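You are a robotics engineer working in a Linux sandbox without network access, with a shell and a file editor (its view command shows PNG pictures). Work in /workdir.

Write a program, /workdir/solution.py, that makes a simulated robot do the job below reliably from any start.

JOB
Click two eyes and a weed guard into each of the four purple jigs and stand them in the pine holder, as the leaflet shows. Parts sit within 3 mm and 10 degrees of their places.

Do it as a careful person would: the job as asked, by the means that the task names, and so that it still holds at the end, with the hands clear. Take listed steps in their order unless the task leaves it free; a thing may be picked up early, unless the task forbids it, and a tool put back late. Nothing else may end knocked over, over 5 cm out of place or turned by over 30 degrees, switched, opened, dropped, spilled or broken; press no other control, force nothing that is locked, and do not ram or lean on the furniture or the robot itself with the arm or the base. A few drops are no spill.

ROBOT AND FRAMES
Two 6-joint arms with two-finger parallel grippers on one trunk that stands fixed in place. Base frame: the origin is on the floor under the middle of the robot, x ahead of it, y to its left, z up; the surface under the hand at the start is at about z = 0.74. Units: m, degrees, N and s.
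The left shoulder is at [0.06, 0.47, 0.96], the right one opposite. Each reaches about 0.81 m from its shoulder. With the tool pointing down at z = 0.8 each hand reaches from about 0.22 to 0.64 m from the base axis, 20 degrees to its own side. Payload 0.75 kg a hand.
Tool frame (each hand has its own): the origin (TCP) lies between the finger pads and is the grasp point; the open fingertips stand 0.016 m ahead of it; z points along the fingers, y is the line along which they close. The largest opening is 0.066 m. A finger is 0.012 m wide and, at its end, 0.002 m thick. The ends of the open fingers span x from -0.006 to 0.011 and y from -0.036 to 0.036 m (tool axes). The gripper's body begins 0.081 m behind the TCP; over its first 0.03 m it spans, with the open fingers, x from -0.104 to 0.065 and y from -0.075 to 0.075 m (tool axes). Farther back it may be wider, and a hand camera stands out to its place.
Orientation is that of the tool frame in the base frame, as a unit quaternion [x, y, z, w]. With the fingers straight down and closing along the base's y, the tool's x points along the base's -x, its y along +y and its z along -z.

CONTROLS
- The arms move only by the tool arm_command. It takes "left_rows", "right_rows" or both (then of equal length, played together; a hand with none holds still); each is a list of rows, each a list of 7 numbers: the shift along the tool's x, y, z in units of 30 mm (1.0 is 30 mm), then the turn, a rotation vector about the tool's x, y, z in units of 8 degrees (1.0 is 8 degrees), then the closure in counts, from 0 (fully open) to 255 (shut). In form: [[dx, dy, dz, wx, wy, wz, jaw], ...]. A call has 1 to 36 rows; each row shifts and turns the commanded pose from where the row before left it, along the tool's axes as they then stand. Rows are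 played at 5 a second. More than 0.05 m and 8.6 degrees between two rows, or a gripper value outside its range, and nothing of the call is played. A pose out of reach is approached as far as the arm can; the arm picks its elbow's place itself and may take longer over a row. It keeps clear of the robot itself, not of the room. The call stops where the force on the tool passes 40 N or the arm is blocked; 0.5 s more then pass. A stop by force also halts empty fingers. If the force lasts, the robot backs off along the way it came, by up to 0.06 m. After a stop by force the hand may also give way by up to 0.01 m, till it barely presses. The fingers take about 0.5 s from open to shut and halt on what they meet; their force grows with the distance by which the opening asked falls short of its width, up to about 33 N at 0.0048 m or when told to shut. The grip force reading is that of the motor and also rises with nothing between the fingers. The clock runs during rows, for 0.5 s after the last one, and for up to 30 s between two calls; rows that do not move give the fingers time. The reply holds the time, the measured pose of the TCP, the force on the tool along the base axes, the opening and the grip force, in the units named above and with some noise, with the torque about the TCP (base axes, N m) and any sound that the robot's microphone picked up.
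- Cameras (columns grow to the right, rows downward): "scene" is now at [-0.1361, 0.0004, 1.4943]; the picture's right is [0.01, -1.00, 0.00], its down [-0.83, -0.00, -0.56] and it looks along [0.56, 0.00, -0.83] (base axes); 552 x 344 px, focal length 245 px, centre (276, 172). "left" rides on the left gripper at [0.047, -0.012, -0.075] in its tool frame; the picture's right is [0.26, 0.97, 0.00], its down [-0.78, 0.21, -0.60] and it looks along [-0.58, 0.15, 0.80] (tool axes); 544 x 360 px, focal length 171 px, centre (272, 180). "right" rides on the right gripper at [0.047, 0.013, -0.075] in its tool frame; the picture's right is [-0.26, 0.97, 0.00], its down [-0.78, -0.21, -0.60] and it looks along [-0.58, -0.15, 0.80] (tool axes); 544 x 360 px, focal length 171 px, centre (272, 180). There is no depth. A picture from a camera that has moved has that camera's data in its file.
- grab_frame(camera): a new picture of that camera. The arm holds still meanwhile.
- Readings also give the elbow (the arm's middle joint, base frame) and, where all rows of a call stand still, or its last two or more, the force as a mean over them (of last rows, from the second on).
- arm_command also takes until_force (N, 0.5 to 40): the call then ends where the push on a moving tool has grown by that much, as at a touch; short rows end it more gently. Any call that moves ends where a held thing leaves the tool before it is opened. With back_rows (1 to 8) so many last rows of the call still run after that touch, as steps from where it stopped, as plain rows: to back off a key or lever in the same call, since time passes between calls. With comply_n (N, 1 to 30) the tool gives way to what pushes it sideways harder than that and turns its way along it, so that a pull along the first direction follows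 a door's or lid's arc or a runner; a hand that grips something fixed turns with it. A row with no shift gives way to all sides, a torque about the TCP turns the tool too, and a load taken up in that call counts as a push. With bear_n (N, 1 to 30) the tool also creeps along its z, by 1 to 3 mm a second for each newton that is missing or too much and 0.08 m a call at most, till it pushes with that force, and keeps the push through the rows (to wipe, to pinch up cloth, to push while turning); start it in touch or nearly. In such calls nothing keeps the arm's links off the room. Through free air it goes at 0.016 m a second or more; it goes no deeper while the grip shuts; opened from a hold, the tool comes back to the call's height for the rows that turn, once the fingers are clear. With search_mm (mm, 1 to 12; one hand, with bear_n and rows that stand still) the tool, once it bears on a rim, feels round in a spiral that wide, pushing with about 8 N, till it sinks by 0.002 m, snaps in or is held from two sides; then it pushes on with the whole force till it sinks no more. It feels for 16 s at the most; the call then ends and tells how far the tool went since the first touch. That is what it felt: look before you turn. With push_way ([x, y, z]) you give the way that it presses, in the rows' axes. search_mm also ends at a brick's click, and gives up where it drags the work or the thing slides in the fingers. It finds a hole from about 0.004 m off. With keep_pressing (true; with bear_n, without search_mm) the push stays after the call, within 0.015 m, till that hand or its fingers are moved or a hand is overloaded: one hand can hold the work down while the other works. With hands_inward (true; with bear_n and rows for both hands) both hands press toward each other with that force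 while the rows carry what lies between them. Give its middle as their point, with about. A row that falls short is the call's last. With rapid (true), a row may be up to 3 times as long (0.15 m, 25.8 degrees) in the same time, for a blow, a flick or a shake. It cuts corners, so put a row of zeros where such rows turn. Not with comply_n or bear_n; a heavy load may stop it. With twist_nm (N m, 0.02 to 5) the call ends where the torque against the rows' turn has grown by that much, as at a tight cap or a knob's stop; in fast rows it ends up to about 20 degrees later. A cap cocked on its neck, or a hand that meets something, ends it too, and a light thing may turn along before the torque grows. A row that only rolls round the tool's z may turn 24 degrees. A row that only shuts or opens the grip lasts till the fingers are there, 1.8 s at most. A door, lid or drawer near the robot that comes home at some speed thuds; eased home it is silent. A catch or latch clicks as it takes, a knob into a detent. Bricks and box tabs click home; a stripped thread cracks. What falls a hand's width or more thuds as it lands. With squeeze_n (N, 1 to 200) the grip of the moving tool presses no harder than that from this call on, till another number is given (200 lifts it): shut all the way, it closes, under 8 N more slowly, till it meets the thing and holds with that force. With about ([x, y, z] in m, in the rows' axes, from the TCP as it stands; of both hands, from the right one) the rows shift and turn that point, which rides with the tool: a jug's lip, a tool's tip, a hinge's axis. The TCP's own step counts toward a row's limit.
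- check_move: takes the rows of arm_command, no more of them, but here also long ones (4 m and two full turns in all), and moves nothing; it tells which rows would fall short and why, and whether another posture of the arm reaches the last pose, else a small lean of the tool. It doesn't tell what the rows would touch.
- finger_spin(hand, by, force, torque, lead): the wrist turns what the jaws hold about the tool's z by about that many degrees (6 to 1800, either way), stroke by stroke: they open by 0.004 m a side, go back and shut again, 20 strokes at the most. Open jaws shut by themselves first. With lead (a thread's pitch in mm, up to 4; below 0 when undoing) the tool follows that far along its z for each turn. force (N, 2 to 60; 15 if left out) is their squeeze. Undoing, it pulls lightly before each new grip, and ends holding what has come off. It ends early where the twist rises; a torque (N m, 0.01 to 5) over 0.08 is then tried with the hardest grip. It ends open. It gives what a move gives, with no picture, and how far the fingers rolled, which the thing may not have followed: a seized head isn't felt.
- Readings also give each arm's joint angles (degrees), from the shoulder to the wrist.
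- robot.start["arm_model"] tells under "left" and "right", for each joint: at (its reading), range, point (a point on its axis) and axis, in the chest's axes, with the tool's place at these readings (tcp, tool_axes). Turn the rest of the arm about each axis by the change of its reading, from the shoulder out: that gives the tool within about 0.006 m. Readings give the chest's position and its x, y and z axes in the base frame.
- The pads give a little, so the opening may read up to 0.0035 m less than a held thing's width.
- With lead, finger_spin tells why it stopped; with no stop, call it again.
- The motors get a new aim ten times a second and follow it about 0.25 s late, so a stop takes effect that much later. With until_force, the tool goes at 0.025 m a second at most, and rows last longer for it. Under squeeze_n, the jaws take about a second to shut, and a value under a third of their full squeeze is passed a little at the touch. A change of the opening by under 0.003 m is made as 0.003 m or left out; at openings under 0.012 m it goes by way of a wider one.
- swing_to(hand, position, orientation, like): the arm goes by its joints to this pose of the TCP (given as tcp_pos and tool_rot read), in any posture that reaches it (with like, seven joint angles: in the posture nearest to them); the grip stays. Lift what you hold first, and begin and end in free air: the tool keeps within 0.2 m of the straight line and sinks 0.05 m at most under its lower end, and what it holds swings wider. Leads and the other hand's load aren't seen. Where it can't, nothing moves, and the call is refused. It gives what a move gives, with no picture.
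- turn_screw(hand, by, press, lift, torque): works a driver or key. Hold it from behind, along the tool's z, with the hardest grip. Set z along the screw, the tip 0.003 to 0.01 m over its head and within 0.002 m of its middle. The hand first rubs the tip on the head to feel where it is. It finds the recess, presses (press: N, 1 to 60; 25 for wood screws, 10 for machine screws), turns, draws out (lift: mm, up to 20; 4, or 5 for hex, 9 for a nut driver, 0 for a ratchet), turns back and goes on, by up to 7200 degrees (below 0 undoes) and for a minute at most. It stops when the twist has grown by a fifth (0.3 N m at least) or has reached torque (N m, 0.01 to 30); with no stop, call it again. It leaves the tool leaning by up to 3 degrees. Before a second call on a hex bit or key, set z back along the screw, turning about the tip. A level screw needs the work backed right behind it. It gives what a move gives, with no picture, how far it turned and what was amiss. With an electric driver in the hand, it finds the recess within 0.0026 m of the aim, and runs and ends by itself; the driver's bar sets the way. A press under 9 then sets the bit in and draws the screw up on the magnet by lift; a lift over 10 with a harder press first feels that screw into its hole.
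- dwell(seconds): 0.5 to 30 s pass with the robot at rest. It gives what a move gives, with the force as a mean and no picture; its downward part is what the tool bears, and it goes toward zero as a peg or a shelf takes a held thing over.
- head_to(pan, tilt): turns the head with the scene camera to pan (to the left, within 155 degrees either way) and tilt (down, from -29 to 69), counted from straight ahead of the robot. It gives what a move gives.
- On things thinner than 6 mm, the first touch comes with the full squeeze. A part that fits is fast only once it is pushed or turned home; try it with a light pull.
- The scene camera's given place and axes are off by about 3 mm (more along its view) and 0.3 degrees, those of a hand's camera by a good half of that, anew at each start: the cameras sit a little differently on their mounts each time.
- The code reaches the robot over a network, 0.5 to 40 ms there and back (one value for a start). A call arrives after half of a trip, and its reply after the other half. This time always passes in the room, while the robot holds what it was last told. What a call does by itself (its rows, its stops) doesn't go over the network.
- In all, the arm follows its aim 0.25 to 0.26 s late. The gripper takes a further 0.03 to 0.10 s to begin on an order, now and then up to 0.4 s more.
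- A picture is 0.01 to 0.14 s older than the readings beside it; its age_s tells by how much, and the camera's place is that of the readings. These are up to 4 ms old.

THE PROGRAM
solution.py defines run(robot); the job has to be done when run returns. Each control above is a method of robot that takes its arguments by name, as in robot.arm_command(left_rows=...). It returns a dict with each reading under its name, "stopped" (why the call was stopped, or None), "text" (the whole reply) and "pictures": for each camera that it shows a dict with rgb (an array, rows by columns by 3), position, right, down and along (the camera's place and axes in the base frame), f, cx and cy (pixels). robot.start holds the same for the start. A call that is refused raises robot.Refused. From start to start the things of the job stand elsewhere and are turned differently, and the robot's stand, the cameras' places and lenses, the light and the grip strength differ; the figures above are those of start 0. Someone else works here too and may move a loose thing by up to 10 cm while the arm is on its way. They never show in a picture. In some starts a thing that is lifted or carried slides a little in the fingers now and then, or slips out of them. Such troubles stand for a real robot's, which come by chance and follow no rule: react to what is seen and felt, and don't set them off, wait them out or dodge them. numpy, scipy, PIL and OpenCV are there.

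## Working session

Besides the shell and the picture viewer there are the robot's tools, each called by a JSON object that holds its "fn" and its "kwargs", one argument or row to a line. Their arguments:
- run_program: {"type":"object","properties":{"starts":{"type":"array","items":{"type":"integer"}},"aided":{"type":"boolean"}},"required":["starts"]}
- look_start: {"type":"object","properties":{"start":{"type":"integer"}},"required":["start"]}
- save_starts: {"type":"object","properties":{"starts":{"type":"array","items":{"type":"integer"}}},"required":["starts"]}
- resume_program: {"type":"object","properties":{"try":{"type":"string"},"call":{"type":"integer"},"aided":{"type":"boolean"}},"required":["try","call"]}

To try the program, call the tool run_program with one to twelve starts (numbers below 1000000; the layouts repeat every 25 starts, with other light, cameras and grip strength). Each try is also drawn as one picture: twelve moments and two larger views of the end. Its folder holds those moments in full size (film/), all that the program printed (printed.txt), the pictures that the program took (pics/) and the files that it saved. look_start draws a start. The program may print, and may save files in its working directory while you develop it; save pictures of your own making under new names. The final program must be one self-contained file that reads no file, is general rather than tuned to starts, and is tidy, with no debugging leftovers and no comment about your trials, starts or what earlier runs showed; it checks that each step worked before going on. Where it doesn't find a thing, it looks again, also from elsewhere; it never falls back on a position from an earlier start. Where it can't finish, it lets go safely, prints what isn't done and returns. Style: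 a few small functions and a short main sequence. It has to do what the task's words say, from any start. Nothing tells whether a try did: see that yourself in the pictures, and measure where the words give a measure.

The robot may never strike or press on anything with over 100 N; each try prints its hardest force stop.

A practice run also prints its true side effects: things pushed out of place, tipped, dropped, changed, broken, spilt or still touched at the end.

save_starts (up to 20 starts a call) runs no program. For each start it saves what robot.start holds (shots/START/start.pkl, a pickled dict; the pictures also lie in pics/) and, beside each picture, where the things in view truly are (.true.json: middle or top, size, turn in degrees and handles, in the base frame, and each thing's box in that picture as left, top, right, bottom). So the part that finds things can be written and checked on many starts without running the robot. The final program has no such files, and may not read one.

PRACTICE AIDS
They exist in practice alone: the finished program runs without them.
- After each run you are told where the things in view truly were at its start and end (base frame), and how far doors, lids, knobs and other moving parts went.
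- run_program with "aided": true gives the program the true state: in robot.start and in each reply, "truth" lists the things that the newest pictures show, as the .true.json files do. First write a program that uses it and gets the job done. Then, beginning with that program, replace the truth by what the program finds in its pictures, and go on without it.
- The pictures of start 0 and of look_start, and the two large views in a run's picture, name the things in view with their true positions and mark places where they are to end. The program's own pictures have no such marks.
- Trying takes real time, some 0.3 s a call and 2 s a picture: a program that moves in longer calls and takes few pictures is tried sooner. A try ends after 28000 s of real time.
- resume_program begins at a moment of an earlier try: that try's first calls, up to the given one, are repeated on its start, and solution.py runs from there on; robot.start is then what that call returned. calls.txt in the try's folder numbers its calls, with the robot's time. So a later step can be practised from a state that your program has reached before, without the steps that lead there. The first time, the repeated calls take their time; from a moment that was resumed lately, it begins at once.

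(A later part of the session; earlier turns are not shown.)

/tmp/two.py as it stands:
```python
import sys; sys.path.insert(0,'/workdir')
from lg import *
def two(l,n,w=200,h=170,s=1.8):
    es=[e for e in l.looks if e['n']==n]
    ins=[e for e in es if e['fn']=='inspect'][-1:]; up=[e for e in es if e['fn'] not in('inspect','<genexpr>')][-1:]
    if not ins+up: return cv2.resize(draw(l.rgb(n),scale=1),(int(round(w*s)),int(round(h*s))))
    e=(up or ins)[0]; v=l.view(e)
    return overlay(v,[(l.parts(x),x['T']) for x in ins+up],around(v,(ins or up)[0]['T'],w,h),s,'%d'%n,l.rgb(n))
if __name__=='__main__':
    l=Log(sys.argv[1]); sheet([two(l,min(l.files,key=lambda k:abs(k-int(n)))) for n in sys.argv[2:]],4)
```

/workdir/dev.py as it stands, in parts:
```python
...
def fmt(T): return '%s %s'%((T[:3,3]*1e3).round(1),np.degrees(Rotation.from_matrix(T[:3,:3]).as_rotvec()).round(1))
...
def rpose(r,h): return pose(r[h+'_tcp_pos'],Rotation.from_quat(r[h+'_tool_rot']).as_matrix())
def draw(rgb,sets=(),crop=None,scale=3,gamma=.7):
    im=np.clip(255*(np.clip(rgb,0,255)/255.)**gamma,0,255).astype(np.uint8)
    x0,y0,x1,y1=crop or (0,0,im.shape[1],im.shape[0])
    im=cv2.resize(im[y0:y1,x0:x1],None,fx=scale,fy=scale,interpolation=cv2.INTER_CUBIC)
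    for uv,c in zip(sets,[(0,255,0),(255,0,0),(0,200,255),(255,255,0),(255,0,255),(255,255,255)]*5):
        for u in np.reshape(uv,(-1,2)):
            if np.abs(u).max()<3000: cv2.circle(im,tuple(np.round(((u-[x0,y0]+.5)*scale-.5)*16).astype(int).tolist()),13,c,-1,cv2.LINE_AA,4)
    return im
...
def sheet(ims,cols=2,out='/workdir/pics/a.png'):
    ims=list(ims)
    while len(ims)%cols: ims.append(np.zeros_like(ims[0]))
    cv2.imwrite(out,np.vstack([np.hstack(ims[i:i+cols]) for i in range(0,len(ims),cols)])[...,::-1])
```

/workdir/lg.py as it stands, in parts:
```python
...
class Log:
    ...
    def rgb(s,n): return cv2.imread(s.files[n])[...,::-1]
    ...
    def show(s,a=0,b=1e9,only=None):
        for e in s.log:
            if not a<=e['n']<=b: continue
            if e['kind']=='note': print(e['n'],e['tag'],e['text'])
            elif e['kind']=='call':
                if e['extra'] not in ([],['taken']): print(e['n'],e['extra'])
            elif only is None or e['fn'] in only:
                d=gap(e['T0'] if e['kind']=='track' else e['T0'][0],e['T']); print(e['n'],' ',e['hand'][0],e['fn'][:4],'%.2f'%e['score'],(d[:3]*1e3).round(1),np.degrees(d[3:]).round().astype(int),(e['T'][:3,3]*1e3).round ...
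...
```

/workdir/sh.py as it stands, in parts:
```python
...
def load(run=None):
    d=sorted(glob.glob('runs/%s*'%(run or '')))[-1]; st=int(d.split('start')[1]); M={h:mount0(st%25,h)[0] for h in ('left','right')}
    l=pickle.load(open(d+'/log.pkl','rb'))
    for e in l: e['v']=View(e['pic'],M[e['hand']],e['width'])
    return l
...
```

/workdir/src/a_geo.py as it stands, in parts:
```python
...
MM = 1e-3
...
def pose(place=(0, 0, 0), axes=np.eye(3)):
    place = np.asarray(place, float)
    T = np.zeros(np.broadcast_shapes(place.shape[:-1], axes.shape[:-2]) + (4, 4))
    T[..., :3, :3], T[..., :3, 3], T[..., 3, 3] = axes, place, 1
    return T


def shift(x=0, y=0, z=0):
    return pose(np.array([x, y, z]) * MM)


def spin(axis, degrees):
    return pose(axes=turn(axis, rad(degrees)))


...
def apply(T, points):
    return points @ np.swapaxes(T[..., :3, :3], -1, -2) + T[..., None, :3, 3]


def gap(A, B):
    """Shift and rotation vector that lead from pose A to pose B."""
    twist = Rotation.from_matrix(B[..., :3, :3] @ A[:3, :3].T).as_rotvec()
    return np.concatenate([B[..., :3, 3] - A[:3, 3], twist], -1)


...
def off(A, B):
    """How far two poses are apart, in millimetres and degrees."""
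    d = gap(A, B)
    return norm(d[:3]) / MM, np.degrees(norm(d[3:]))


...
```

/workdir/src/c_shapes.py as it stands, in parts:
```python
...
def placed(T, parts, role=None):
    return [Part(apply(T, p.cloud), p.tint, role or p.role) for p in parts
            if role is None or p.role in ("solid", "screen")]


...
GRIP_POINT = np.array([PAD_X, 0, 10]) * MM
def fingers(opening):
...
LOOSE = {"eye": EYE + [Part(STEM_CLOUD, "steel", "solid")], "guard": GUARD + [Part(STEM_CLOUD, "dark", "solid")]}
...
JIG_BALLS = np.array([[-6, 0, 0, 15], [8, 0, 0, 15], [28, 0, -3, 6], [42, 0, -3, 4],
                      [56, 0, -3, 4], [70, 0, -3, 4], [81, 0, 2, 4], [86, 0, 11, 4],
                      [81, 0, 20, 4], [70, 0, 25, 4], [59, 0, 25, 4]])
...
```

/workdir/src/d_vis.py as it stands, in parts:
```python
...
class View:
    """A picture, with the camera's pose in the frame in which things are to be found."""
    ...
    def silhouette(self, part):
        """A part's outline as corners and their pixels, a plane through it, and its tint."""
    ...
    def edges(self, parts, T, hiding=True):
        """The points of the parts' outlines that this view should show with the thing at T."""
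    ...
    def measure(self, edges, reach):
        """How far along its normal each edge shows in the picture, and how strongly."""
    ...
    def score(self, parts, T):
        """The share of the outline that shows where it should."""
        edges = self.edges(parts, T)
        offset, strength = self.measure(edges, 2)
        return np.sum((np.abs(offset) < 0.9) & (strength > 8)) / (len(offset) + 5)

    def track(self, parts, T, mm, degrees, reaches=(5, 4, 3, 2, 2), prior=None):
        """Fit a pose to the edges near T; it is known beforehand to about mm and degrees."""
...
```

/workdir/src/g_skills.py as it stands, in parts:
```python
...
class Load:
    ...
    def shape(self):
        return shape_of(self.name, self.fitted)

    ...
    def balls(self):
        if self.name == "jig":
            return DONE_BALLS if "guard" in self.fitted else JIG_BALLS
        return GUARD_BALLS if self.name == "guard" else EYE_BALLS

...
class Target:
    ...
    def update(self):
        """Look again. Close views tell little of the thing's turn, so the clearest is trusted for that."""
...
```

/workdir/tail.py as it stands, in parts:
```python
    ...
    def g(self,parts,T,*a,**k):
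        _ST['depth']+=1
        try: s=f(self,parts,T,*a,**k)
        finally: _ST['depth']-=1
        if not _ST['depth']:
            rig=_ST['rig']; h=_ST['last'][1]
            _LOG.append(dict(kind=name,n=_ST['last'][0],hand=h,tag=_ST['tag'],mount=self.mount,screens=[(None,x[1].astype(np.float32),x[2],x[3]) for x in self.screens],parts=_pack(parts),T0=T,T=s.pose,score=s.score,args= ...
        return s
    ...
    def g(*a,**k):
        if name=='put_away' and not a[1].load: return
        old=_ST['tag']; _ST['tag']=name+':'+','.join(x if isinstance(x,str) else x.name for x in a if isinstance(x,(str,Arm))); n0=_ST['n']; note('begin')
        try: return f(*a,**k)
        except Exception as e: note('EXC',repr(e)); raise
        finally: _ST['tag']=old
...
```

View /workdir/pics/a.png

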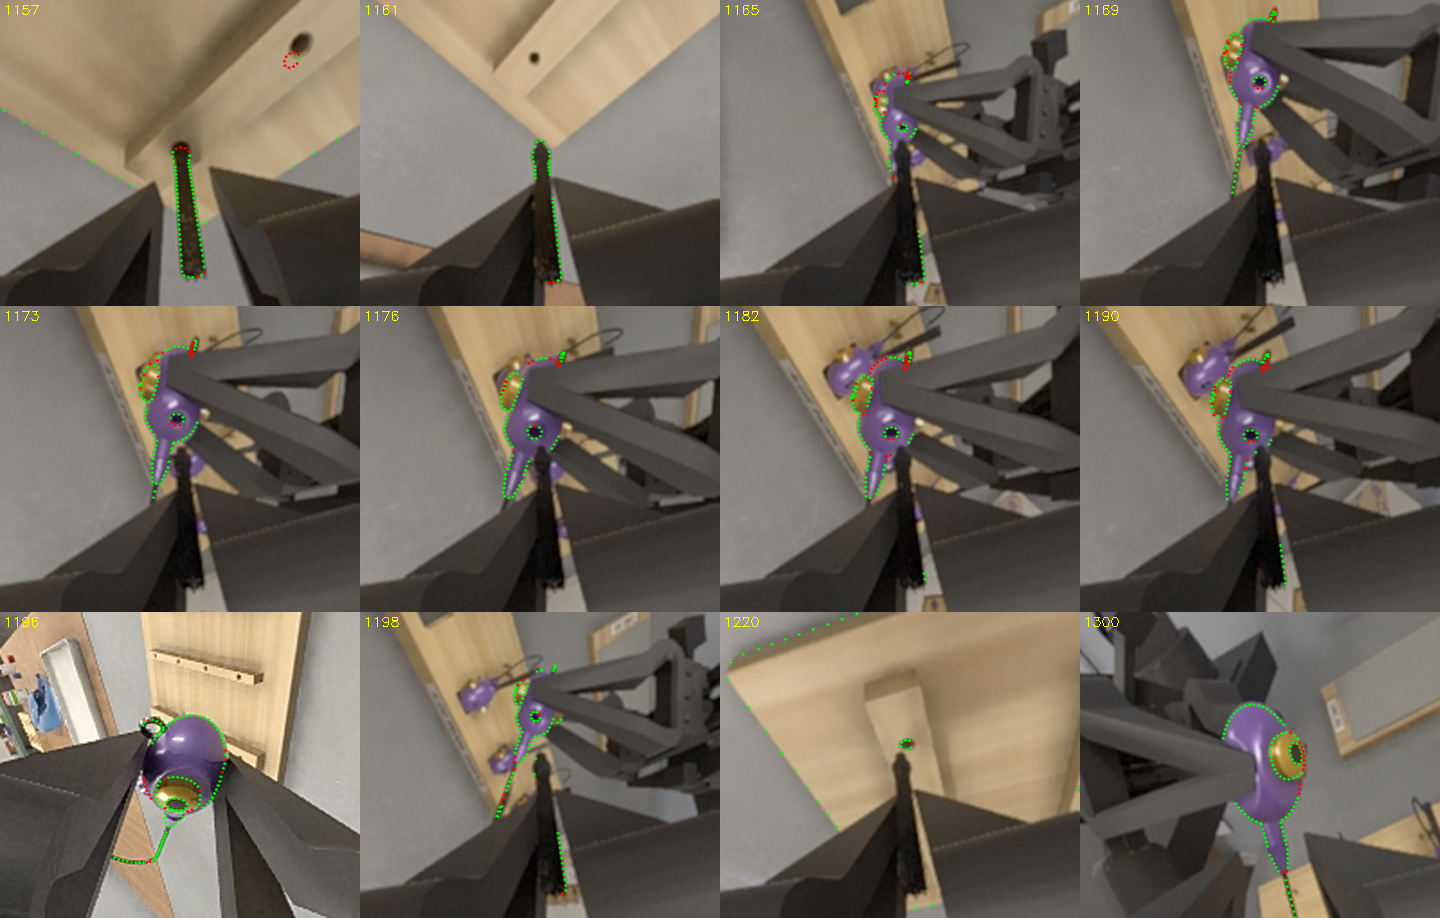

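```bash
cd /workdir && python - <<'E'
from lg import *
l=Log('035_start219')
for n in range(1163,1192):
    r=l.calls[n]['r']
    if l.calls[n]['control']=='grab_frame':
        print(n,fmt(rpose(r,'left')),np.round(r['left_ft_force']),'|',fmt(rpose(r,'right')),np.round(r['right_ft_force']),np.round(r['right_joint angles']))
ej=[e for e in l.looks if e['n']==1163 and e['fn']=='inspect'][-1]
Tl=ej['tool']; J=Tl@ej['T']; print('jig',fmt(J)); print((balls(J,JIG_BALLS)*1e3).round())
for n in (1169,1173,1176,1182,1190):
    es=[e for e in l.looks if e['n']==n]; g=[e for e in es if e['fn']=='inspect'][-1]; u=[e for e in es if e['fn']=='update'][-1]
    print(n,'guard slant',np.degrees(np.arctan2(-g['T'][0,2],-g['T'][2,2])).round(),'hook in right tool frame',(apply(u['T'],np.array([[59,0,25],[70,0,25],[86,0,11],[70,0,-3],[42,0,-3]])*MM)*1e3).round().tolist())
E
python - <<'E'
import sys; sys.path.insert(0,'/workdir')
from lg import *
l=Log('035_start219')
sheet([draw(l.rgb(n),scale=1.3) for n in (1163,1173,1182,1190)],2)
E
```

```text
Traceback (most recent call last):
  File "<stdin>", line 6, in <module>
  File "/workdir/dev.py", line 6, in rpose
    def rpose(r,h): return pose(r[h+'_tcp_pos'],Rotation.from_quat(r[h+'_tool_rot']).as_matrix())
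                                ~^^^^^^^^^^^^^^
KeyError: 'left_tcp_pos'
```

View /workdir/pics/a.png

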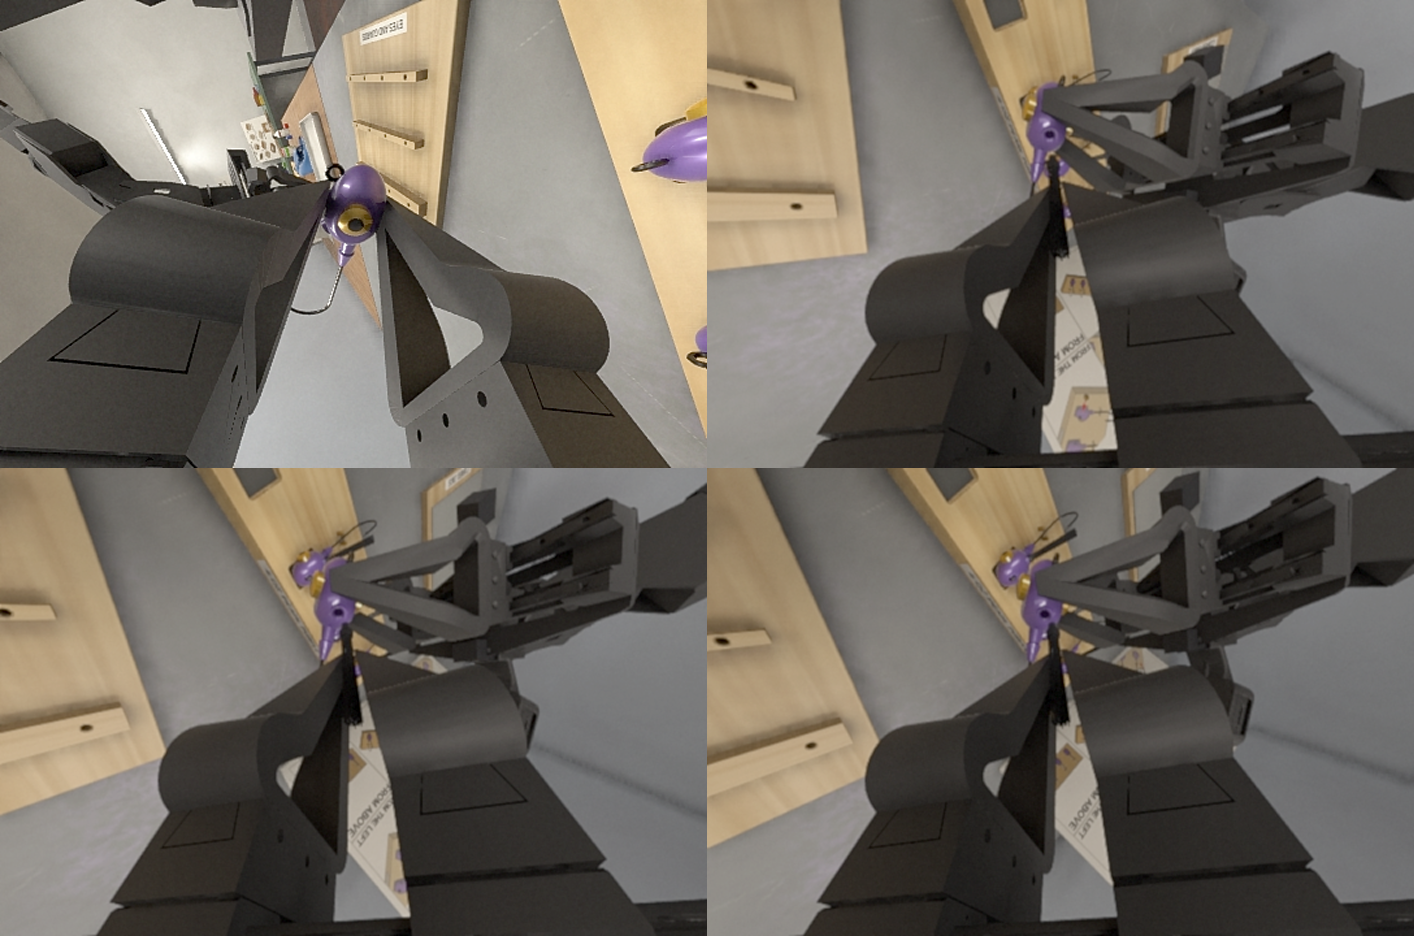

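```bash
cd /workdir && cat > /tmp/hk.py <<'E'
import sys; sys.path.insert(0,'/workdir')
from lg import *
def rows(run):
    l=Log(run); out=[]; cur=None
    for e in l.log:
        if e['kind']=='note' and e['text']=='begin':
            cur=dict(n=e['n'],g=None,u=None,al=0,push=0,exc='') if e['tag']=='fit:right,guard' else None
            if cur: out.append(cur)
        elif cur is None: pass
        elif e['kind']=='note':
            if e['text'].startswith('push'): cur['push']+=1
            if e['text'].startswith('align') and not cur['push']: cur['al']+=1
            if e['text'].startswith('EXC'): cur['exc']=e['text'][12:40]
        elif e['kind'] in('track','search') and e['hand']=='right' and not cur['push']:
            if e['fn']=='inspect' and cur['g'] is None: cur['g']=e['T']
            if e['fn']=='update': cur['u']=e['T']
    return l,out
if __name__=='__main__':
  for run in sys.argv[1:]:
    l,out=rows(run)
    for c in out:
        if c['u'] is None: continue
        print(run[-3:],c['n'],'lean %d'%np.degrees(np.arctan2(-c['g'][0,2],-c['g'][2,2])),(c['g'][:3,3]*1e3).round(),'al',c['al'],(apply(c['u'],np.array([[59,0,25],[72,0,25],[86,0,11]])*MM)*1e3).round().astype(int).tolist(),c['exc'])
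E
python /tmp/hk.py 035_start219 035_start203 035_start205 035_start209 035_start212 035_start214 035_start215 035_start216 035_start217
```

```text
219 222 lean 18 [10. -0. 29.] al 8 [[-15, -9, -1], [-24, -14, -9], [-41, -25, -5]] 
219 505 lean 19 [10. -0. 30.] al 6 [[-13, -11, -2], [-22, -16, -9], [-38, -27, -6]] 
219 820 lean 19 [10. -0. 29.] al 6 [[-14, -10, 0], [-24, -15, -7], [-40, -26, -4]] 
219 1161 lean 21 [13. -0. 26.] al 10 [[-10, -15, 0], [-20, -20, -7], [-35, -32, -3]] 'the hand does not get to it
203 270 lean 19 [10.  0. 29.] al 10 [[-7, -4, -5], [-14, -8, -15], [-30, -21, -17]] 'the guard does not click in
203 873 lean 53 [14.  0. 25.] al 3 [[-23, -10, 15], [-35, -15, 15], [-46, -25, 27]] 
203 1217 lean 19 [10. -0. 29.] al 4 [[-14, -13, -2], [-23, -18, -9], [-39, -30, -5]] 
203 1630 lean 18 [11. -0. 29.] al 8 [[-13, -13, 0], [-22, -18, -7], [-37, -31, -3]] 
203 2370 lean 18 [11. -0. 30.] al 4 [[-11, -12, 0], [-20, -18, -8], [-36, -30, -5]] 
205 214 lean 29 [13. -0. 28.] al 6 [[-16, -10, 4], [-27, -15, -1], [-42, -26, 5]] 
205 541 lean 29 [13. -0. 28.] al 8 [[-17, -10, 3], [-28, -14, -2], [-43, -25, 4]] 
205 864 lean 19 [11. -0. 29.] al 7 [[-13, -11, -1], [-23, -15, -8], [-39, -27, -5]] 
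205 1136 lean 19 [11. -0. 30.] al 8 [[-11, -11, -2], [-21, -16, -9], [-37, -27, -6]] 
209 258 lean 18 [10.  0. 30.] al 7 [[-15, -11, 2], [-25, -16, -5], [-41, -28, -1]] 
209 614 lean 18 [10. -0. 31.] al 8 [[-14, -10, 1], [-24, -15, -7], [-40, -26, -3]] 
209 1092 lean 18 [ 8.  0. 29.] al 4 [[-17, -10, 1], [-26, -15, -6], [-42, -26, -3]] 'the hand does not get to it
209 1226 lean 18 [10. -0. 29.] al 6 [[-16, -9, 0], [-25, -13, -7], [-41, -25, -4]] 
209 1591 lean 19 [10. -0. 30.] al 8 [[-16, -10, 2], [-26, -15, -5], [-41, -26, -1]] 
212 280 lean 19 [11.  0. 29.] al 4 [[-14, -9, 0], [-23, -14, -7], [-39, -26, -3]] 
212 698 lean 17 [ 9.  0. 30.] al 7 [[-14, -9, -2], [-24, -14, -10], [-39, -26, -7]] 
212 1250 lean 19 [10.  0. 29.] al 4 [[-15, -11, 0], [-24, -16, -7], [-40, -27, -4]] 
212 1830 lean 19 [ 9.  0. 30.] al 11 [[-15, -10, 1], [-24, -15, -6], [-40, -27, -2]] 'the hand does not get to it
212 2018 lean 19 [ 9.  0. 28.] al 9 [[-17, -9, -1], [-27, -14, -8], [-42, -25, -4]] 
214 210 lean 18 [10. -0. 30.] al 3 [[-13, -13, 0], [-22, -18, -7], [-37, -31, -4]] 
214 502 lean 18 [10. -0. 30.] al 5 [[-12, -12, -1], [-21, -18, -9], [-36, -30, -6]] 
214 782 lean 18 [10. -0. 30.] al 3 [[-15, -11, 0], [-25, -16, -7], [-40, -28, -3]] 
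214 1079 lean 17 [10. -0. 30.] al 9 [[-8, -2, 1], [-16, -4, -9], [-35, -9, -10]] 'the guard does not click in
215 204 lean 18 [10. -0. 30.] al 4 [[-15, -11, 0], [-24, -16, -7], [-40, -28, -4]] 
215 601 lean 18 [10. -0. 31.] al 6 [[-14, -11, 1], [-23, -16, -7], [-39, -27, -3]] 
215 942 lean 19 [10. -0. 31.] al 6 [[-14, -11, 1], [-24, -16, -6], [-39, -28, -3]] 
215 1254 lean 19 [10. -0. 30.] al 5 [[-15, -11, 1], [-25, -16, -7], [-40, -28, -3]] 
216 228 lean 19 [11. -0. 29.] al 4 [[-14, -11, 1], [-24, -16, -6], [-39, -28, -2]] 
216 482 lean 18 [10. -0. 29.] al 6 [[-13, -12, 0], [-23, -17, -8], [-38, -29, -4]] 
216 767 lean 18 [10. -0. 30.] al 7 [[-13, -11, -1], [-23, -16, -8], [-38, -28, -5]] 
216 1051 lean 19 [10. -0. 29.] al 5 [[-15, -11, 1], [-24, -16, -6], [-40, -28, -3]] 
217 160 lean 19 [11. -0. 29.] al 8 [[-14, -11, 0], [-24, -15, -7], [-40, -27, -3]] 
217 416 lean 19 [10. -0. 31.] al 8 [[-15, -11, 1], [-25, -16, -6], [-40, -27, -3]] 
217 682 lean 19 [10. -0. 30.] al 8 [[-13, -8, -1], [-22, -12, -8], [-39, -23, -5]] 
217 992 lean 20 [10. -0. 28.] al 10 [[-14, -10, -3], [-23, -14, -10], [-39, -26, -7]] 
```

```bash
cd /workdir && cat > /tmp/al.py <<'E'
import sys; sys.path.insert(0,'/workdir')
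from lg import *
def al(run,a,last=7):
    l=Log(run); out=[]; on=False; R={}
    for e in l.log:
        if e['kind']=='call': R.update(e['r'])
        if e['kind']=='note' and e['text']=='begin':
            if on and e['n']>a: break
            on=e['n']==a
        elif on and e['kind']=='note' and e['text'].startswith(('align','push','EXC')):
            h='left' if 'left' in e['tag'].split(',')[0] else 'right'
            out.append('%d %s'%(e['n'],e['text'][:60].replace('  ',' ')))
            q=np.round(R[h+'_joint angles']).astype(int); f=np.round(R[h+'_ft_force'])
    print('==',run,a,q,f); print('\n'.join(out[-last:]))
if __name__=='__main__':
    for x in sys.argv[1:]:
        s,a=x.split(':'); al(s,int(a))
E
python /tmp/al.py 035_start203:1476 035_start203:1857 035_start203:1928 035_start209:1409 035_start212:1644 035_start212:1830 035_start212:2126 035_start209:911
```

```text
== 035_start203 1476 [ 63  45   0  77 -85  44 -11] [-3.  5. -2.]
1491 align [ 0.9 0.8 -0.2] [-0.2 0.5 -0.9] 0
1494 align [-0.4 -2.5 -0.1] [-0.3 -0.1 0.6] 0
1497 align [-0.7 -1.2 0.7] [0. 0.1 0.3] 0
1500 align [ 0.4 -3. -0.8] [0.6 0.4 0.7] 1
1503 align [0.4 4.1 1. ] [0. 0.4 0.3] 2
1506 align [-1.2 -4.2 0.6] [0.3 0.2 0.8] 3
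1506 EXC Trouble('the hand does not get to its mark')
== 035_start203 1857 [ 48  41   0  85  38  15 -95] [ 2.  3. 12.]
1862 align [-1.1 0.  0.9] [-0.2 -0.1 -0. ] 0
1865 align [-1.4 -2.4 17.2] [ 4.3 6.4 -0.2] 1
1868 align [-2.3 -2.9 16.4] [5.3 3.6 2. ] 2
1871 align [-2.2 -3.9 16.1] [9.4 3.9 4.4] 3
1871 EXC Trouble('the hand does not get to its mark')
== 035_start203 1928 [ 50  44   0  75   6  29 -65] [-4. -1. 11.]
1933 align [ 0.5 0.9 -1.1] [-0. -0.1 0.2] 0
1936 align [ 1.1 -4.6 14.7] [1.5 2.4 0.3] 1
1939 align [ 1. -4.4 15.3] [ 1.8 3.8 -0.2] 2
1942 align [ 0.7 -4.1 14.7] [1.1 1.2 0.8] 3
1942 EXC Trouble('the hand does not get to its mark')
== 035_start209 1409 [ 31  44   0  75 101  62   1] [-6. -3. -2.]
1420 align [ 1.7 -2.7 -1. ] [-0.4 -0.7 -0.2] 0
1423 align [-1.1 -0.5 0.4] [-0.5 -0.3 -0.1] 0
1426 align [-0.5 -0.5 -0.2] [-0.7 -0.2 -0.2] 0
1429 align [-0.5 -2.9 -0.6] [-0.5 -0.6 -0.7] 1
1432 align [-0.9 -1.1 0.2] [-0.9 -0.1 -0.6] 1
1435 align [-0.6 -3.1 0.5] [-1.2 -0.1 -1.2] 2
1435 EXC Trouble('the hand does not get to its mark')
== 035_start212 1644 [ 25  33   0 104 119  74 -15] [-0. -0. -1.]
1731 align [-0.6 -1.2 1. ] [-0.  0. -0.3] 0
1734 align [1. 0.2 0.3] [ 0.5 0.2 -0.6] 0
1737 align [-0.9 1.9 -0.3] [-0.1 0.4 0.1] 1
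1740 align [ 1.9 -0.2 0.2] [ 0.4 0. -0.1] 2
1743 align [-1.4 0.2 -0.2] [ 0.6 0.3 -0.2] 2
1746 align [ 4.6 -0.4 0.4] [ 0.3 -0. -0.2] 3
1746 EXC Trouble('the hand does not get to its mark')
== 035_start212 1830 [ 35  22   0  94  45  36 -14] [-0. -1. -2.]
1866 push 13.89 5.38 12.10 
1870 align [-1.  1.5 -0.3] [0.4 0.6 0. ] 0
1873 align [-0.2 -0.6 1.8] [0.4 0.5 0.1] 1
1876 align [ 0.5 -1.  1.8] [ 0.4 0.4 -0.2] 2
1879 align [-1.3 2.7 -0.9] [1.8 1.4 7.8] 2
1882 align [-2.2 -2.4 -1.9] [ 0.6 -2. -0.4] 3
1882 EXC Trouble('the hand does not get to its mark')
== 035_start212 2126 [ 33  34   0  99 105  51  89] [ 4.  2. -0.]
2143 align [ 1.1 2.8 -0.7] [-0.3 0.2 -0.3] 0
2146 align [-0.5 1.2 -0.4] [-0.6 0.3 -0.2] 0
2149 align [ 0.3 0.8 -0.1] [-0.9 0.3 0.1] 0
2152 align [ 1.2 3. -1.4] [-1.2 0.6 -0.3] 1
2155 align [ 0.5 3.2 -1.4] [-1.7 0.5 -0.1] 2
2158 align [ 3.2 1.1 -2. ] [-2.2 0.9 0.1] 3
2158 EXC Trouble('the hand does not get to its mark')
== 035_start209 911 [41 60  0 21 17 89 36] [8. 3. 0.]
924 align [ 0.5 -1.1 -1.5] [-6.3 -0.7 -2.2] 0
927 align [-1.4 -2.1 -1.4] [-3.7 -0.4 -2.2] 1
929 align [ 0.6 -2.5 0.3] [-2.5 -0.4 -1.1] 1
932 align [ 3.1 -1.6 0.6] [-6.1 -0.8 -1.8] 2
935 align [-0.4 2.5 -5.3] [-6.3 -0.5 -3.2] 3
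938 align [-4.3 -4.6 3.6] [-2.7 -0.5 -0.6] 0
938 EXC OutOfReach('the right arm cannot reach that far')
```

```bash
cd /workdir && python - <<'E'
import sys; sys.path.insert(0,'/tmp')
from two import *
l=Log('035_start209'); l.show(1088,1112,only=('inspect',)); l.show(1124,1135,only=('inspect',))
ns=[n for n in l.files if 1088<=n<=1140]; print(ns)
l2=Log('035_start203'); ns2=[n for n in l2.files if 266<=n<=300]; print(ns2)
sheet([two(l,n) for n in (ns[1],ns[3],ns[5],ns[6],ns[7],ns[8],ns[9],ns[10])]+[two(l2,n) for n in ns2[3:7]],4)
E
```

```text
1088 fetch_part:right,guard align [ 0.1 -0.6  0.9] [-0.6 -0.4 -0.4] 2
1089 fetch_part:right,guard width 4.50
1092   r insp 0.86 [-0.2  0.2  0.9] [-1 -1  0] [10.  -0.  28.7]
1092 fit:right,guard begin
1092 fit:right,guard way 19 -0.08 0.98
1094   l insp 0.70 [-0.1 -0.2  0.2] [0 0 0] [3.5 0.  6.9]
1094 fit:right,guard way 13 -0.07 0.97
1096   r insp 0.74 [-1.9  0.   0.7] [ 0 -1  0] [ 8.1  0.  29.5]
1098   r insp 0.77 [-0.4 -0.   0.4] [0 0 0] [ 7.7 -0.  29.9]
1098 fit:right,guard align [ 0.1  0.3 -2.6] [0.6 0.5 0. ] 0
1100   r insp 0.80 [ 0.  -0.1  0.4] [0 0 0] [ 8.2 -0.1 29.8]
1100 fit:right,guard align [ 1.1  2.  -1.5] [1.  0.3 0.9] 0
1102   r insp 0.73 [-0.4  0.1  0.3] [0 0 0] [ 7.8  0.1 30.1]
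1102 fit:right,guard align [ 0.1  1.  -1.1] [0.6 0.8 0.5] 0
1104   r insp 0.79 [-0.6 -0.   0.2] [0 0 0] [ 7.6 -0.1 30. ]
1104 fit:right,guard align [0.3 0.3 0.6] [ 0.2 -0.2  0. ] 0
1105 fit:right,guard push 8.63 2.31 5.48 
1106 fit:right,guard push 14.63 -0.05 8.16 
1107 fit:right,guard push 18.63 0.28 8.34 
1108 fit:right,guard push 22.63 -0.14 14.12 
1109 fit:right,guard push 26.63 -0.49 10.43 
1110 fit:right,guard push 30.63 -0.40 14.41 
1111 fit:right,guard push 34.63 -0.63 14.00 
1112 fit:right,guard push 38.63 -1.09 18.51 
1124   l insp 0.75 [ 0.4 -0.1 -0.1] [ 0 -4 -1] [ 3.9 -0.1  6.8]
1127   r insp 0.53 [-0.  -0.7 -0.7] [0 0 0] [ 7.5 -0.8 29.3]
1127 fit:right,guard regain 0.53 0.81 [ 6.3 12.4]
1127 fit:right,guard align [-14.6  13.   11.2] [ -9.3 -14.1 -16.6] 0
1130   r insp 0.68 [-0.2  0.   0.1] [0 0 0] [ 6.6 -0.4 23.8]
1130 fit:right,guard align [-0.4 -1.2  7.7] [10.2 13.3  5.7] 0
1133   r insp 0.78 [-0.1 -0.   0.1] [0 0 0] [ 6.5 -0.4 24. ]
1133 fit:right,guard align [ 4.2  0.3 -3.7] [ 2.   1.1 -2.2] 0
[1088, 1092, 1094, 1096, 1098, 1100, 1102, 1104, 1124, 1127, 1130, 1133, 1136, 1138]
[266, 270, 272, 274, 276, 278, 281, 283, 286, 289, 292, 295, 298]
```

View /workdir/pics/a.png

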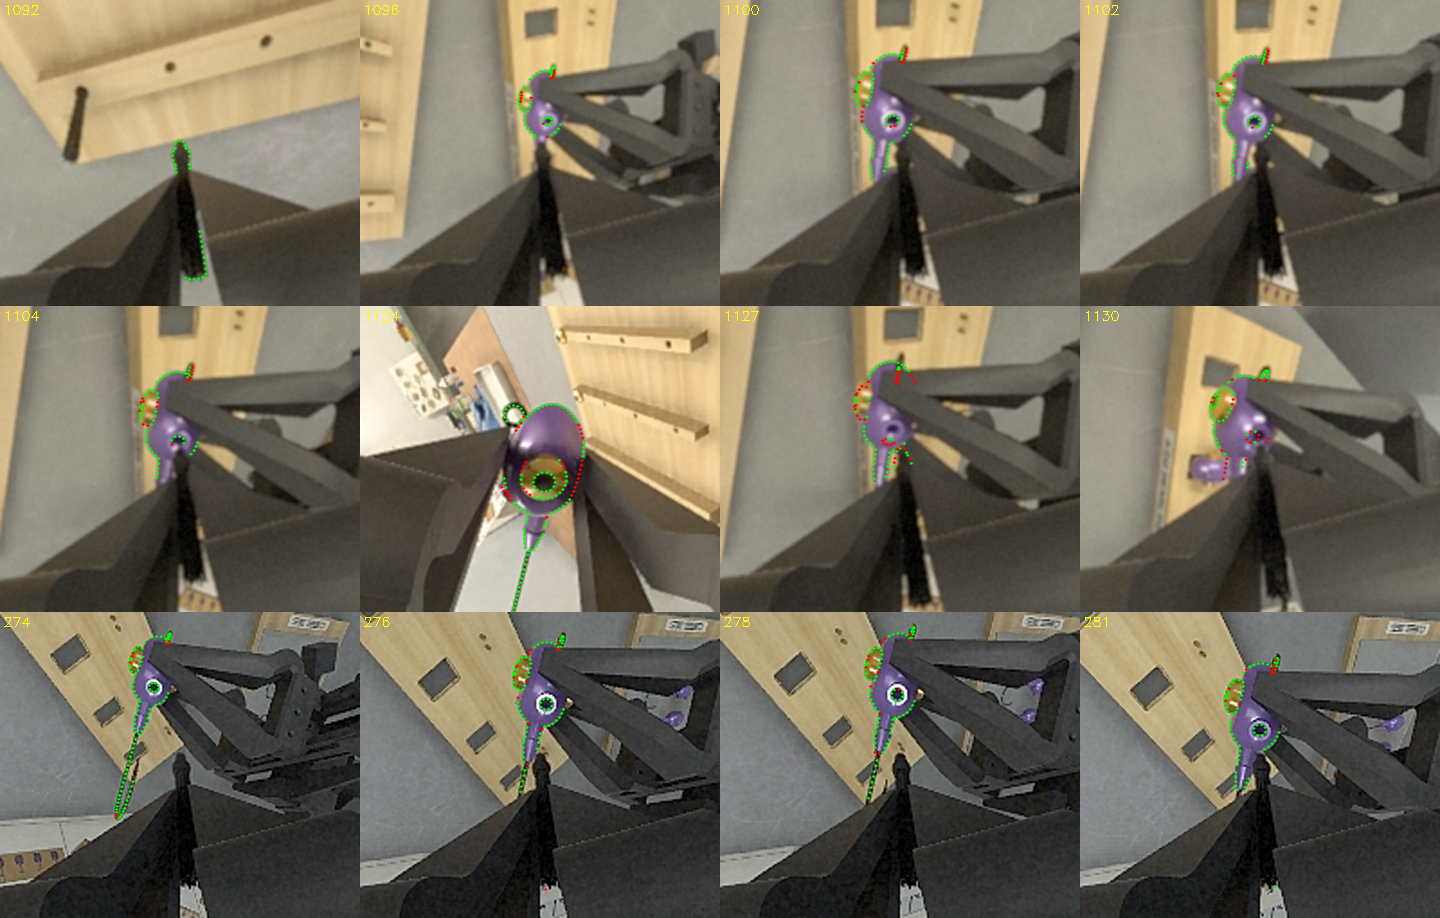

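```bash
cd /workdir && cat > /tmp/gh.py <<'E'
import sys; sys.path.insert(0,'/workdir')
from lg import *
def holds(run,name='guard'):
    l=Log(run); out=[]; cur=None; R={}; pressed=False
    for e in l.log:
        if e['kind']=='call': R.update(e['r'])
        if e['kind']=='note' and e['text'].startswith('width') and e['tag'].endswith('right,'+name) and e['tag'].startswith('fetch_part'):
            cur=dict(run=run,looks=[]); out.append(cur); pressed=False
        elif e['kind']=='note' and e['text'].startswith('width') and 'right' in e['tag']: cur=None
        elif cur is not None and e['kind']=='note' and e['text'].startswith('push'): pressed=True
        elif cur is not None and e['kind']=='track' and e['fn']=='inspect' and e['hand']=='right':
            cur['looks'].append(dict(n=e['n'],T0=e['T0'],T=e['T'],score=e['score'],mount=e['mount'],opening=R['right_width']*1e3,pic=dict(l.calls[e['n']]['pic']),file=l.files[e['n']],pressed=pressed,tag=e['tag']))
    return [h for h in out if h['looks']]
def view(k): return View(dict(k['pic'],rgb=cv2.imread(k['file'])[...,::-1]),k['mount'],fingers(k['opening']))
if __name__=='__main__':
    H=[h for r in sorted(glob.glob('runs/035_*')) for h in holds(r)]
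    pickle.dump(H,open('/tmp/gh.pkl','wb'))
    for h in H:
        v0=view(h['looks'][0]); T=h['looks'][0]['T']; m=np.zeros((360,544),np.uint8)
        for p in placed(T,LOOSE['guard']): cv2.fillConvexPoly(m,np.round(v0.silhouette(p)[1]*16).astype(np.int32),1,8,4)
        m=cv2.erode(m,np.ones((3,3)))>0
        g0=v0.rgb.max(2); s=''
        for k in h['looks'][1:12]:
            g=view(k).rgb.max(2); lit=(m&(g>g0+35)).sum(); d=gap(T,k['T0'])
            s+=' %s%d(%.0f)'%('p' if k['pressed'] else '',lit,norm(d[:3])*1e3)
        print(h['run'][-3:],h['looks'][0]['n'],'%d'%np.median(g0[m]),s)
E
python /tmp/gh.py
```

```text
203 270 3  1(0) 0(0) 0(0) 0(0) 2(1) 0(1) 0(1) 0(1) 0(1) 0(0) 0(0)
203 1217 3  0(0) 0(0) 0(0) 0(0) 0(0) p0(0) p0(0) p0(0) p0(0) p0(0)
203 1630 7  0(0) 0(0) 0(0) 0(0) 0(0) 0(0) 0(0) 0(0) 0(0) p0(0) p0(0)
203 2370 12  0(0) 0(0) 0(0) 0(0) 0(0)
205 214 2  0(0) 1(1) 1(1) 2(1) 1(1) 1(1) 1(1)
205 541 2  0(0) 0(0) 0(0) 0(0) 0(0) 0(0) 0(0) 0(0) 0(0)
205 864 4  0(0) 0(0) 0(0) 0(0) 0(0) 0(0) 0(0) 0(0)
205 1136 3  0(0) 1(0) 0(0) 0(0) 0(0) 0(0) 0(0) 0(0) 0(0)
207 202 5  5(0) 2(0) 2(0) 0(0) 2(0) 0(0) 0(0) 0(0)
207 555 6  1(1) 0(0) 0(0) 0(0) 0(0) 0(0) 0(0) 0(0) 0(1) p0(1) p0(1)
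207 921 7  0(0) 0(0) 0(0) 0(0) 0(0)
207 1289 20  0(0) 0(0) 2(0) 2(0) 3(0) 2(0) 1(0) 0(0) 1(0)
208 199 3  0(0) 0(0) 0(0) 0(0) 0(0) 0(0) p0(0) p0(0) p0(0) p0(0) p0(0)
208 524 6  11(0) 4(0) 8(0) 7(0) 6(0) 6(0) 6(0) p8(0)
208 869 7  0(0) 0(0) 0(0) 0(0) 0(0) 0(0) 0(0) 0(0) 0(0) 0(0) p0(0)
208 1204 14  1(1) 0(1) 0(0) 0(0) 0(0) 0(0) 0(0) 0(0) p0(0)
209 258 6  4(0) 5(0) 8(0) 4(0) 3(0) 2(0) 4(1) 6(1)
209 614 7  4(0) 0(0) 0(0) 0(0) 1(0) 0(0) 0(0) 0(0) 0(0) p11(0) p5(2)
209 1092 8  21(0) 29(2) 14(2) 19(2) 12(2) p12(3) p16(6) p1(6) p7(6) p10(6) p39(6)
209 1226 7  4(0) 9(0) 5(0) 2(0) 4(0) 2(0) 4(0) p11(0) p9(1) p7(1) p4(0)
209 1591 10  0(0) 0(0) 0(0) 1(0) 0(0) 2(0) 0(0) 0(1) 3(1)
211 189 3  2(0) 1(0) 1(0) 0(0) 0(0) 0(0)
211 585 4  0(0) 1(0) 1(0) 2(0) 2(0)
211 881 5  0(0) 0(0) 0(0) 0(0) 2(0)
211 1177 8  0(0) 0(0) 0(0) 0(0) 0(0) 0(1) 0(1) 0(1) 0(1)
212 280 7  0(0) 0(0) 0(0) 0(0) 0(0) p0(0) p0(0) p0(0)
212 698 9  0(0) 0(0) 0(0) 0(0) 0(0) 0(0) 0(0) 0(0) p0(0) p0(0) p0(0)
212 1250 15  1(0) 0(0) 2(0) 1(0) 1(0) p2(0) p0(0) p2(0) p1(0) p1(0) p2(0)
212 1830 19  4(0) 2(0) 4(0) 5(0) 4(0) 4(0) 4(0) 4(0) 4(0) 4(0) 4(0)
212 2018 2  1(0) 0(1) 0(1) 0(1) 0(1) 1(1) 1(1) 0(1) 0(1) 1(1) p4(1)
214 210 7  5(0) 6(0) 4(0) 2(0)
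214 502 7  0(0) 0(0) 1(0) 0(0) 0(0) 0(0) p0(0)
214 782 25  0(0) 0(0) 0(0) 0(0) p0(0) p0(0) p0(0)
214 1079 16  0(0) 0(1) 0(1) 0(1) 0(1) 0(1) 0(4) 0(4) 0(5) 0(5) p0(5)
215 204 6  2(0) 0(0) 0(0) 0(0) 0(0) p0(0) p0(1) p0(1) p0(1) p0(1) p0(1)
215 601 5  0(0) 0(0) 0(0) 0(0) 0(0) 0(0) 0(0) p0(0) p0(0) p0(0) p0(0)
215 942 3  3(0) 0(0) 0(0) 0(0) 0(0) 0(0) 0(0)
215 1254 10  0(0) 0(0) 0(0) 0(0) 0(0) 0(0)
216 228 6  0(0) 0(0) 1(0) 4(0) 1(0)
216 482 10  2(0) 0(0) 0(0) 0(0) 0(0) 0(0) 0(0)
216 767 18  1(0) 3(0) 5(0) 0(0) 0(0) 0(1) 1(1) 0(1)
216 1051 20  0(0) 1(0) 0(0) 0(0) 0(0) 0(0) p0(0) p0(0)
217 160 8  0(0) 0(0) 0(0) 0(0) 0(0) 0(0) 0(0) 0(0) 0(1)
217 416 14  0(0) 0(0) 0(0) 0(0) 0(1) 0(0) 0(1) 0(1) 0(1)
217 682 14  29(0) 0(1) 0(1) 0(1) 0(1) 6(0) 4(0) 7(0) 7(0) p8(0) p9(0)
217 992 12  0(0) 0(0) 0(0) 0(1) 0(0) 0(0) 0(0) 0(0) 0(0) 0(0) 0(0)
219 222 4  0(0) 0(0) 0(0) 0(0) 0(0) 0(0) 0(0) 0(0) 0(1)
219 505 3  0(0) 0(0) 0(0) 0(0) 0(0) 0(0) 0(0)
219 820 5  0(0) 0(0) 0(0) 0(0) 0(0) 0(0) 0(0)
219 1161 19  0(0) 0(0) 0(0) 0(1) 0(1) 0(1) 0(1) 0(1) 0(1) 0(1) 0(1)
```

```bash
cd /workdir && cat > /tmp/gh2.py <<'E'
import sys; sys.path.insert(0,'/tmp')
from gh import *
H=pickle.load(open('/tmp/gh.pkl','rb')); G=LOOSE['guard']
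def lit(v,T):
    m=np.zeros(v.rgb.shape[:2],np.uint8)
    for p in placed(T,G): cv2.fillConvexPoly(m,np.round(v.silhouette(p)[1]*16).astype(np.int32),1,8,4)
    g=v.rgb[cv2.erode(m,np.ones((3,3)))>0].max(1)
    return g
if __name__=='__main__':
  for th in (35,45,55):
    a=[];b=[]
    for h in H:
        T=h['looks'][0]['T']; row=[]
        for k in h['looks'][0:9]:
            if k['pressed']: break
            g=lit(view(k),T); row.append((g>np.median(g)+th).sum())
        if th==45: print(h['run'][-3:],h['looks'][0]['n'],*row,end=' | ')
        a+=row
    print('\n',th,np.percentile(a,[50,75,90,95,98,100]))
E
python /tmp/gh2.py
```

```text
 35 [10.  18.  33.  46.3 53.3 65. ]
203 270 5 7 8 8 7 8 8 7 0 | 203 1217 1 1 1 1 1 1 | 203 1630 1 1 0 2 2 2 1 2 2 | 203 2370 0 0 0 0 0 0 | 205 214 7 1 8 10 10 7 7 7 | 205 541 6 4 5 1 3 3 1 0 0 | 205 864 15 7 6 5 5 0 0 0 0 | 205 1136 0 3 6 3 5 2 3 2 2 | 207 202 5 16 11 8 6 6 5 7 6 | 207 555 5 9 4 1 0 0 0 0 3 | 207 921 6 6 0 0 0 1 | 207 1289 1 9 7 5 5 5 5 6 4 | 208 199 13 5 8 8 7 7 9 | 208 524 9 14 7 10 9 9 6 9 | 208 869 9 12 6 9 8 7 8 9 4 | 208 1204 4 10 3 3 5 7 4 6 3 | 209 258 13 24 26 23 20 12 17 17 19 | 209 614 18 32 27 18 16 13 12 18 14 | 209 1092 23 44 48 34 43 28 | 209 1226 27 29 35 26 28 23 22 23 | 209 1591 15 25 24 19 22 18 16 15 15 | 211 189 1 8 6 5 6 5 5 | 211 585 2 0 4 0 1 1 | 211 881 3 12 3 7 8 7 | 211 1177 0 5 2 2 0 0 0 0 0 | 212 280 8 0 1 2 2 0 | 212 698 7 0 1 0 1 1 2 1 1 | 212 1250 1 3 1 3 3 3 | 212 1830 0 6 5 5 9 7 7 5 6 | 212 2018 5 8 6 0 0 4 5 2 6 | 214 210 0 12 10 11 10 | 214 502 6 6 5 3 1 0 2 | 214 782 0 3 3 2 3 | 214 1079 8 11 8 6 2 3 5 3 5 | 215 204 15 12 2 0 0 0 | 215 601 16 7 4 3 3 0 0 0 | 215 942 13 8 4 4 2 3 2 3 | 215 1254 11 7 1 3 1 4 1 | 216 228 18 12 11 16 15 14 | 216 482 13 14 13 7 9 6 6 9 | 216 767 3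 7 7 9 2 6 6 4 4 | 216 1051 1 4 6 5 4 6 6 | 217 160 5 1 0 0 1 1 1 0 1 | 217 416 5 0 1 0 0 0 0 0 0 | 217 682 10 37 17 17 18 19 14 15 20 | 217 992 20 12 8 8 8 10 8 6 8 | 219 222 10 6 10 3 3 6 5 3 5 | 219 505 8 7 8 7 5 4 4 4 | 219 820 9 5 7 7 7 10 6 7 | 219 1161 1 1 1 3 1 2 0 2 2 | 
 45 [ 5.   9.  16.  23.  28.1 48. ]

 55 [ 3.   6.   8.7 12.  18.1 38. ]
```

```bash
cd /workdir && cat > /tmp/gh3.py <<'E'
import sys; sys.path.insert(0,'/tmp')
from gh2 import *
def support(v,T):
    e=v.edges(G,T); o,s=v.measure(e,2); return np.sum((np.abs(o)<.9)&(s>8)),len(o)
def err(T,U):
    a,b=(apply(x,np.array([[0,0,-.006]]))[0] for x in (T,U)); d=(b-a)@T[:3,:3]*1e3
    return norm(d[:2]),abs(d[2]),np.degrees(np.arccos(np.clip(T[:3,2]@U[:3,2],-1,1)))
def cands(v,T):
    out=[]
    for dz in (-4,0,4):
        for a in (-10,0,10):
            g=pose(GRIP_POINT)@spin(Y,a)@pose(-GRIP_POINT)@T@shift(z=dz)
            s=v.track(G,g,[2,.3,2],[1,4,1],(7,5,4,3,2,2)); L=lit(v,s.pose)
            out.append((s.pose,s.score,*support(v,s.pose),(L>np.median(L)+45).sum(),*off(T@shift(z=19),s.pose@shift(z=19))))
    return out
if __name__=='__main__':
    rng=np.random.default_rng(0); res=[]
    for h in H:
        if h['looks'][0]['n']==1092 : continue
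        T=h['looks'][0]['T']
        for i in (1,3):
            v=view(h['looks'][i])
            for j in range(2):
                P=T if j==0 else shift(x=rng.uniform(-2,2))@pose(GRIP_POINT)@spin(Y,rng.uniform(-8,8))@pose(-GRIP_POINT)@T@shift(z=rng.uniform(-5,5))
                old=v.track(G,P,[1.5,.3,.8],1)
                res.append(dict(T=T,P=P,j=j,i=i,c=cands(v,P),old=old.pose,s0=(v.score(G,P),*support(v,P))))
    pickle.dump(res,open('/tmp/gh3.pkl','wb'))
E
time python /tmp/gh3.py; cat > /tmp/gh4.py <<'E'
import sys; sys.path.insert(0,'/tmp')
from gh3 import *
res=pickle.load(open('/tmp/gh3.pkl','rb'))
def rep(name,f):
    s=''
    for j in (0,1):
        E=np.array([err(r['T'],f(r)) for r in res if r['j']==j]); s+=' | lat %s ax %s deg %s'%tuple(np.percentile(E[:,k],[50,90,100]).round(1) for k in range(3))
    print('%-14s'%name,s)
rep('none',lambda r:r['P']); rep('old track',lambda r:r['old']); rep('centre',lambda r:r['c'][4][0])
rep('share',lambda r:max(r['c'],key=lambda c:c[1])[0]); rep('count',lambda r:max(r['c'],key=lambda c:c[2])[0])
for a in (0,.3):
  for b in (0,.5,1):
    rep('c-m %s %s'%(a,b),lambda r:max(r['c'],key=lambda c:c[2]-.5*(c[3]-c[2])-a*c[4]-b*(c[5]+c[6]/2))[0])
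rep('oracle',lambda r:min(r['c'],key=lambda c:err(r['T'],c[0])[0])[0])
E
python /tmp/gh4.py
```

```text
none            | lat [0. 0. 0.] ax [0. 0. 0.] deg [0. 0. 0.] | lat [1.6 3.7 5.6] ax [2.9 4.7 5.4] deg [3.7 6.8 7.9]
old track       | lat [0.2 0.5 2.2] ax [0.1 0.5 1.1] deg [0.4 0.8 2.6] | lat [1.4 3.  6. ] ax [2.  4.  6.8] deg [2.9 7.  8.4]
centre          | lat [0.3 0.6 1.7] ax [0.3 0.8 1.7] deg [0.7 1.7 5. ] | lat [0.5 3.1 5.6] ax [ 0.8  3.5 10.5] deg [ 1.5  8.3 12.7]
share           | lat [0.6 1.3 3.3] ax [0.8 1.8 3.6] deg [1.  3.  8.1] | lat [0.6 1.5 4.6] ax [0.7 2.3 5.6] deg [ 1.2  3.4 14.1]
count           | lat [0.7 3.6 9.5] ax [1.2 3.7 6.6] deg [ 1.7  9.1 18. ] | lat [0.7 3.7 9.5] ax [1.  3.4 6.5] deg [ 1.5  8.9 19.3]
c-m 0 0         | lat [0.5 1.4 3.5] ax [0.9 2.2 4.3] deg [ 1.1  3.5 11.1] | lat [0.6 1.3 6.2] ax [0.8 2.2 6.2] deg [ 1.2  3.6 10.7]
c-m 0 0.5       | lat [0.4 1.1 3.3] ax [0.4 1.4 4.3] deg [0.7 2.6 6. ] | lat [0.5 1.3 3.8] ax [0.8 2.1 4.2] deg [1.2 3.4 9.7]
c-m 0 1         | lat [0.3 0.7 2.8] ax [0.3 0.9 3.6] deg [0.5 2.1 3.1] | lat [0.5 1.5 4.1] ax [0.8 2.2 5.4] deg [ 1.3  3.3 11.3]
c-m 0.3 0       | lat [0.5 1.3 3.5] ax [0.7 1.8 3.8] deg [1.1 3.1 8.2] | lat [0.5 1.2 2. ] ax [0.7 2.  3.4] deg [1.1 3.1 4.9]
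c-m 0.3 0.5     | lat [0.4 1.  1.7] ax [0.4 1.3 2.3] deg [0.7 2.3 4.8] | lat [0.5 1.2 2. ] ax [0.7 1.7 3.4] deg [1.2 2.9 4.9]
c-m 0.3 1       | lat [0.4 0.8 2. ] ax [0.4 1.  1.3] deg [0.5 1.9 3.1] | lat [0.5 1.3 2.1] ax [0.7 1.9 3.4] deg [1.2 2.8 4.9]
oracle          | lat [0.1 0.3 0.6] ax [0.3 1.2 2.4] deg [0.9 2.7 5.5] | lat [0.2 0.5 1.2] ax [0.3 0.8 5.3] deg [0.9 2.4 4.2]
real	0m21.327s
user	0m21.487s
sys	0m0.044s
```

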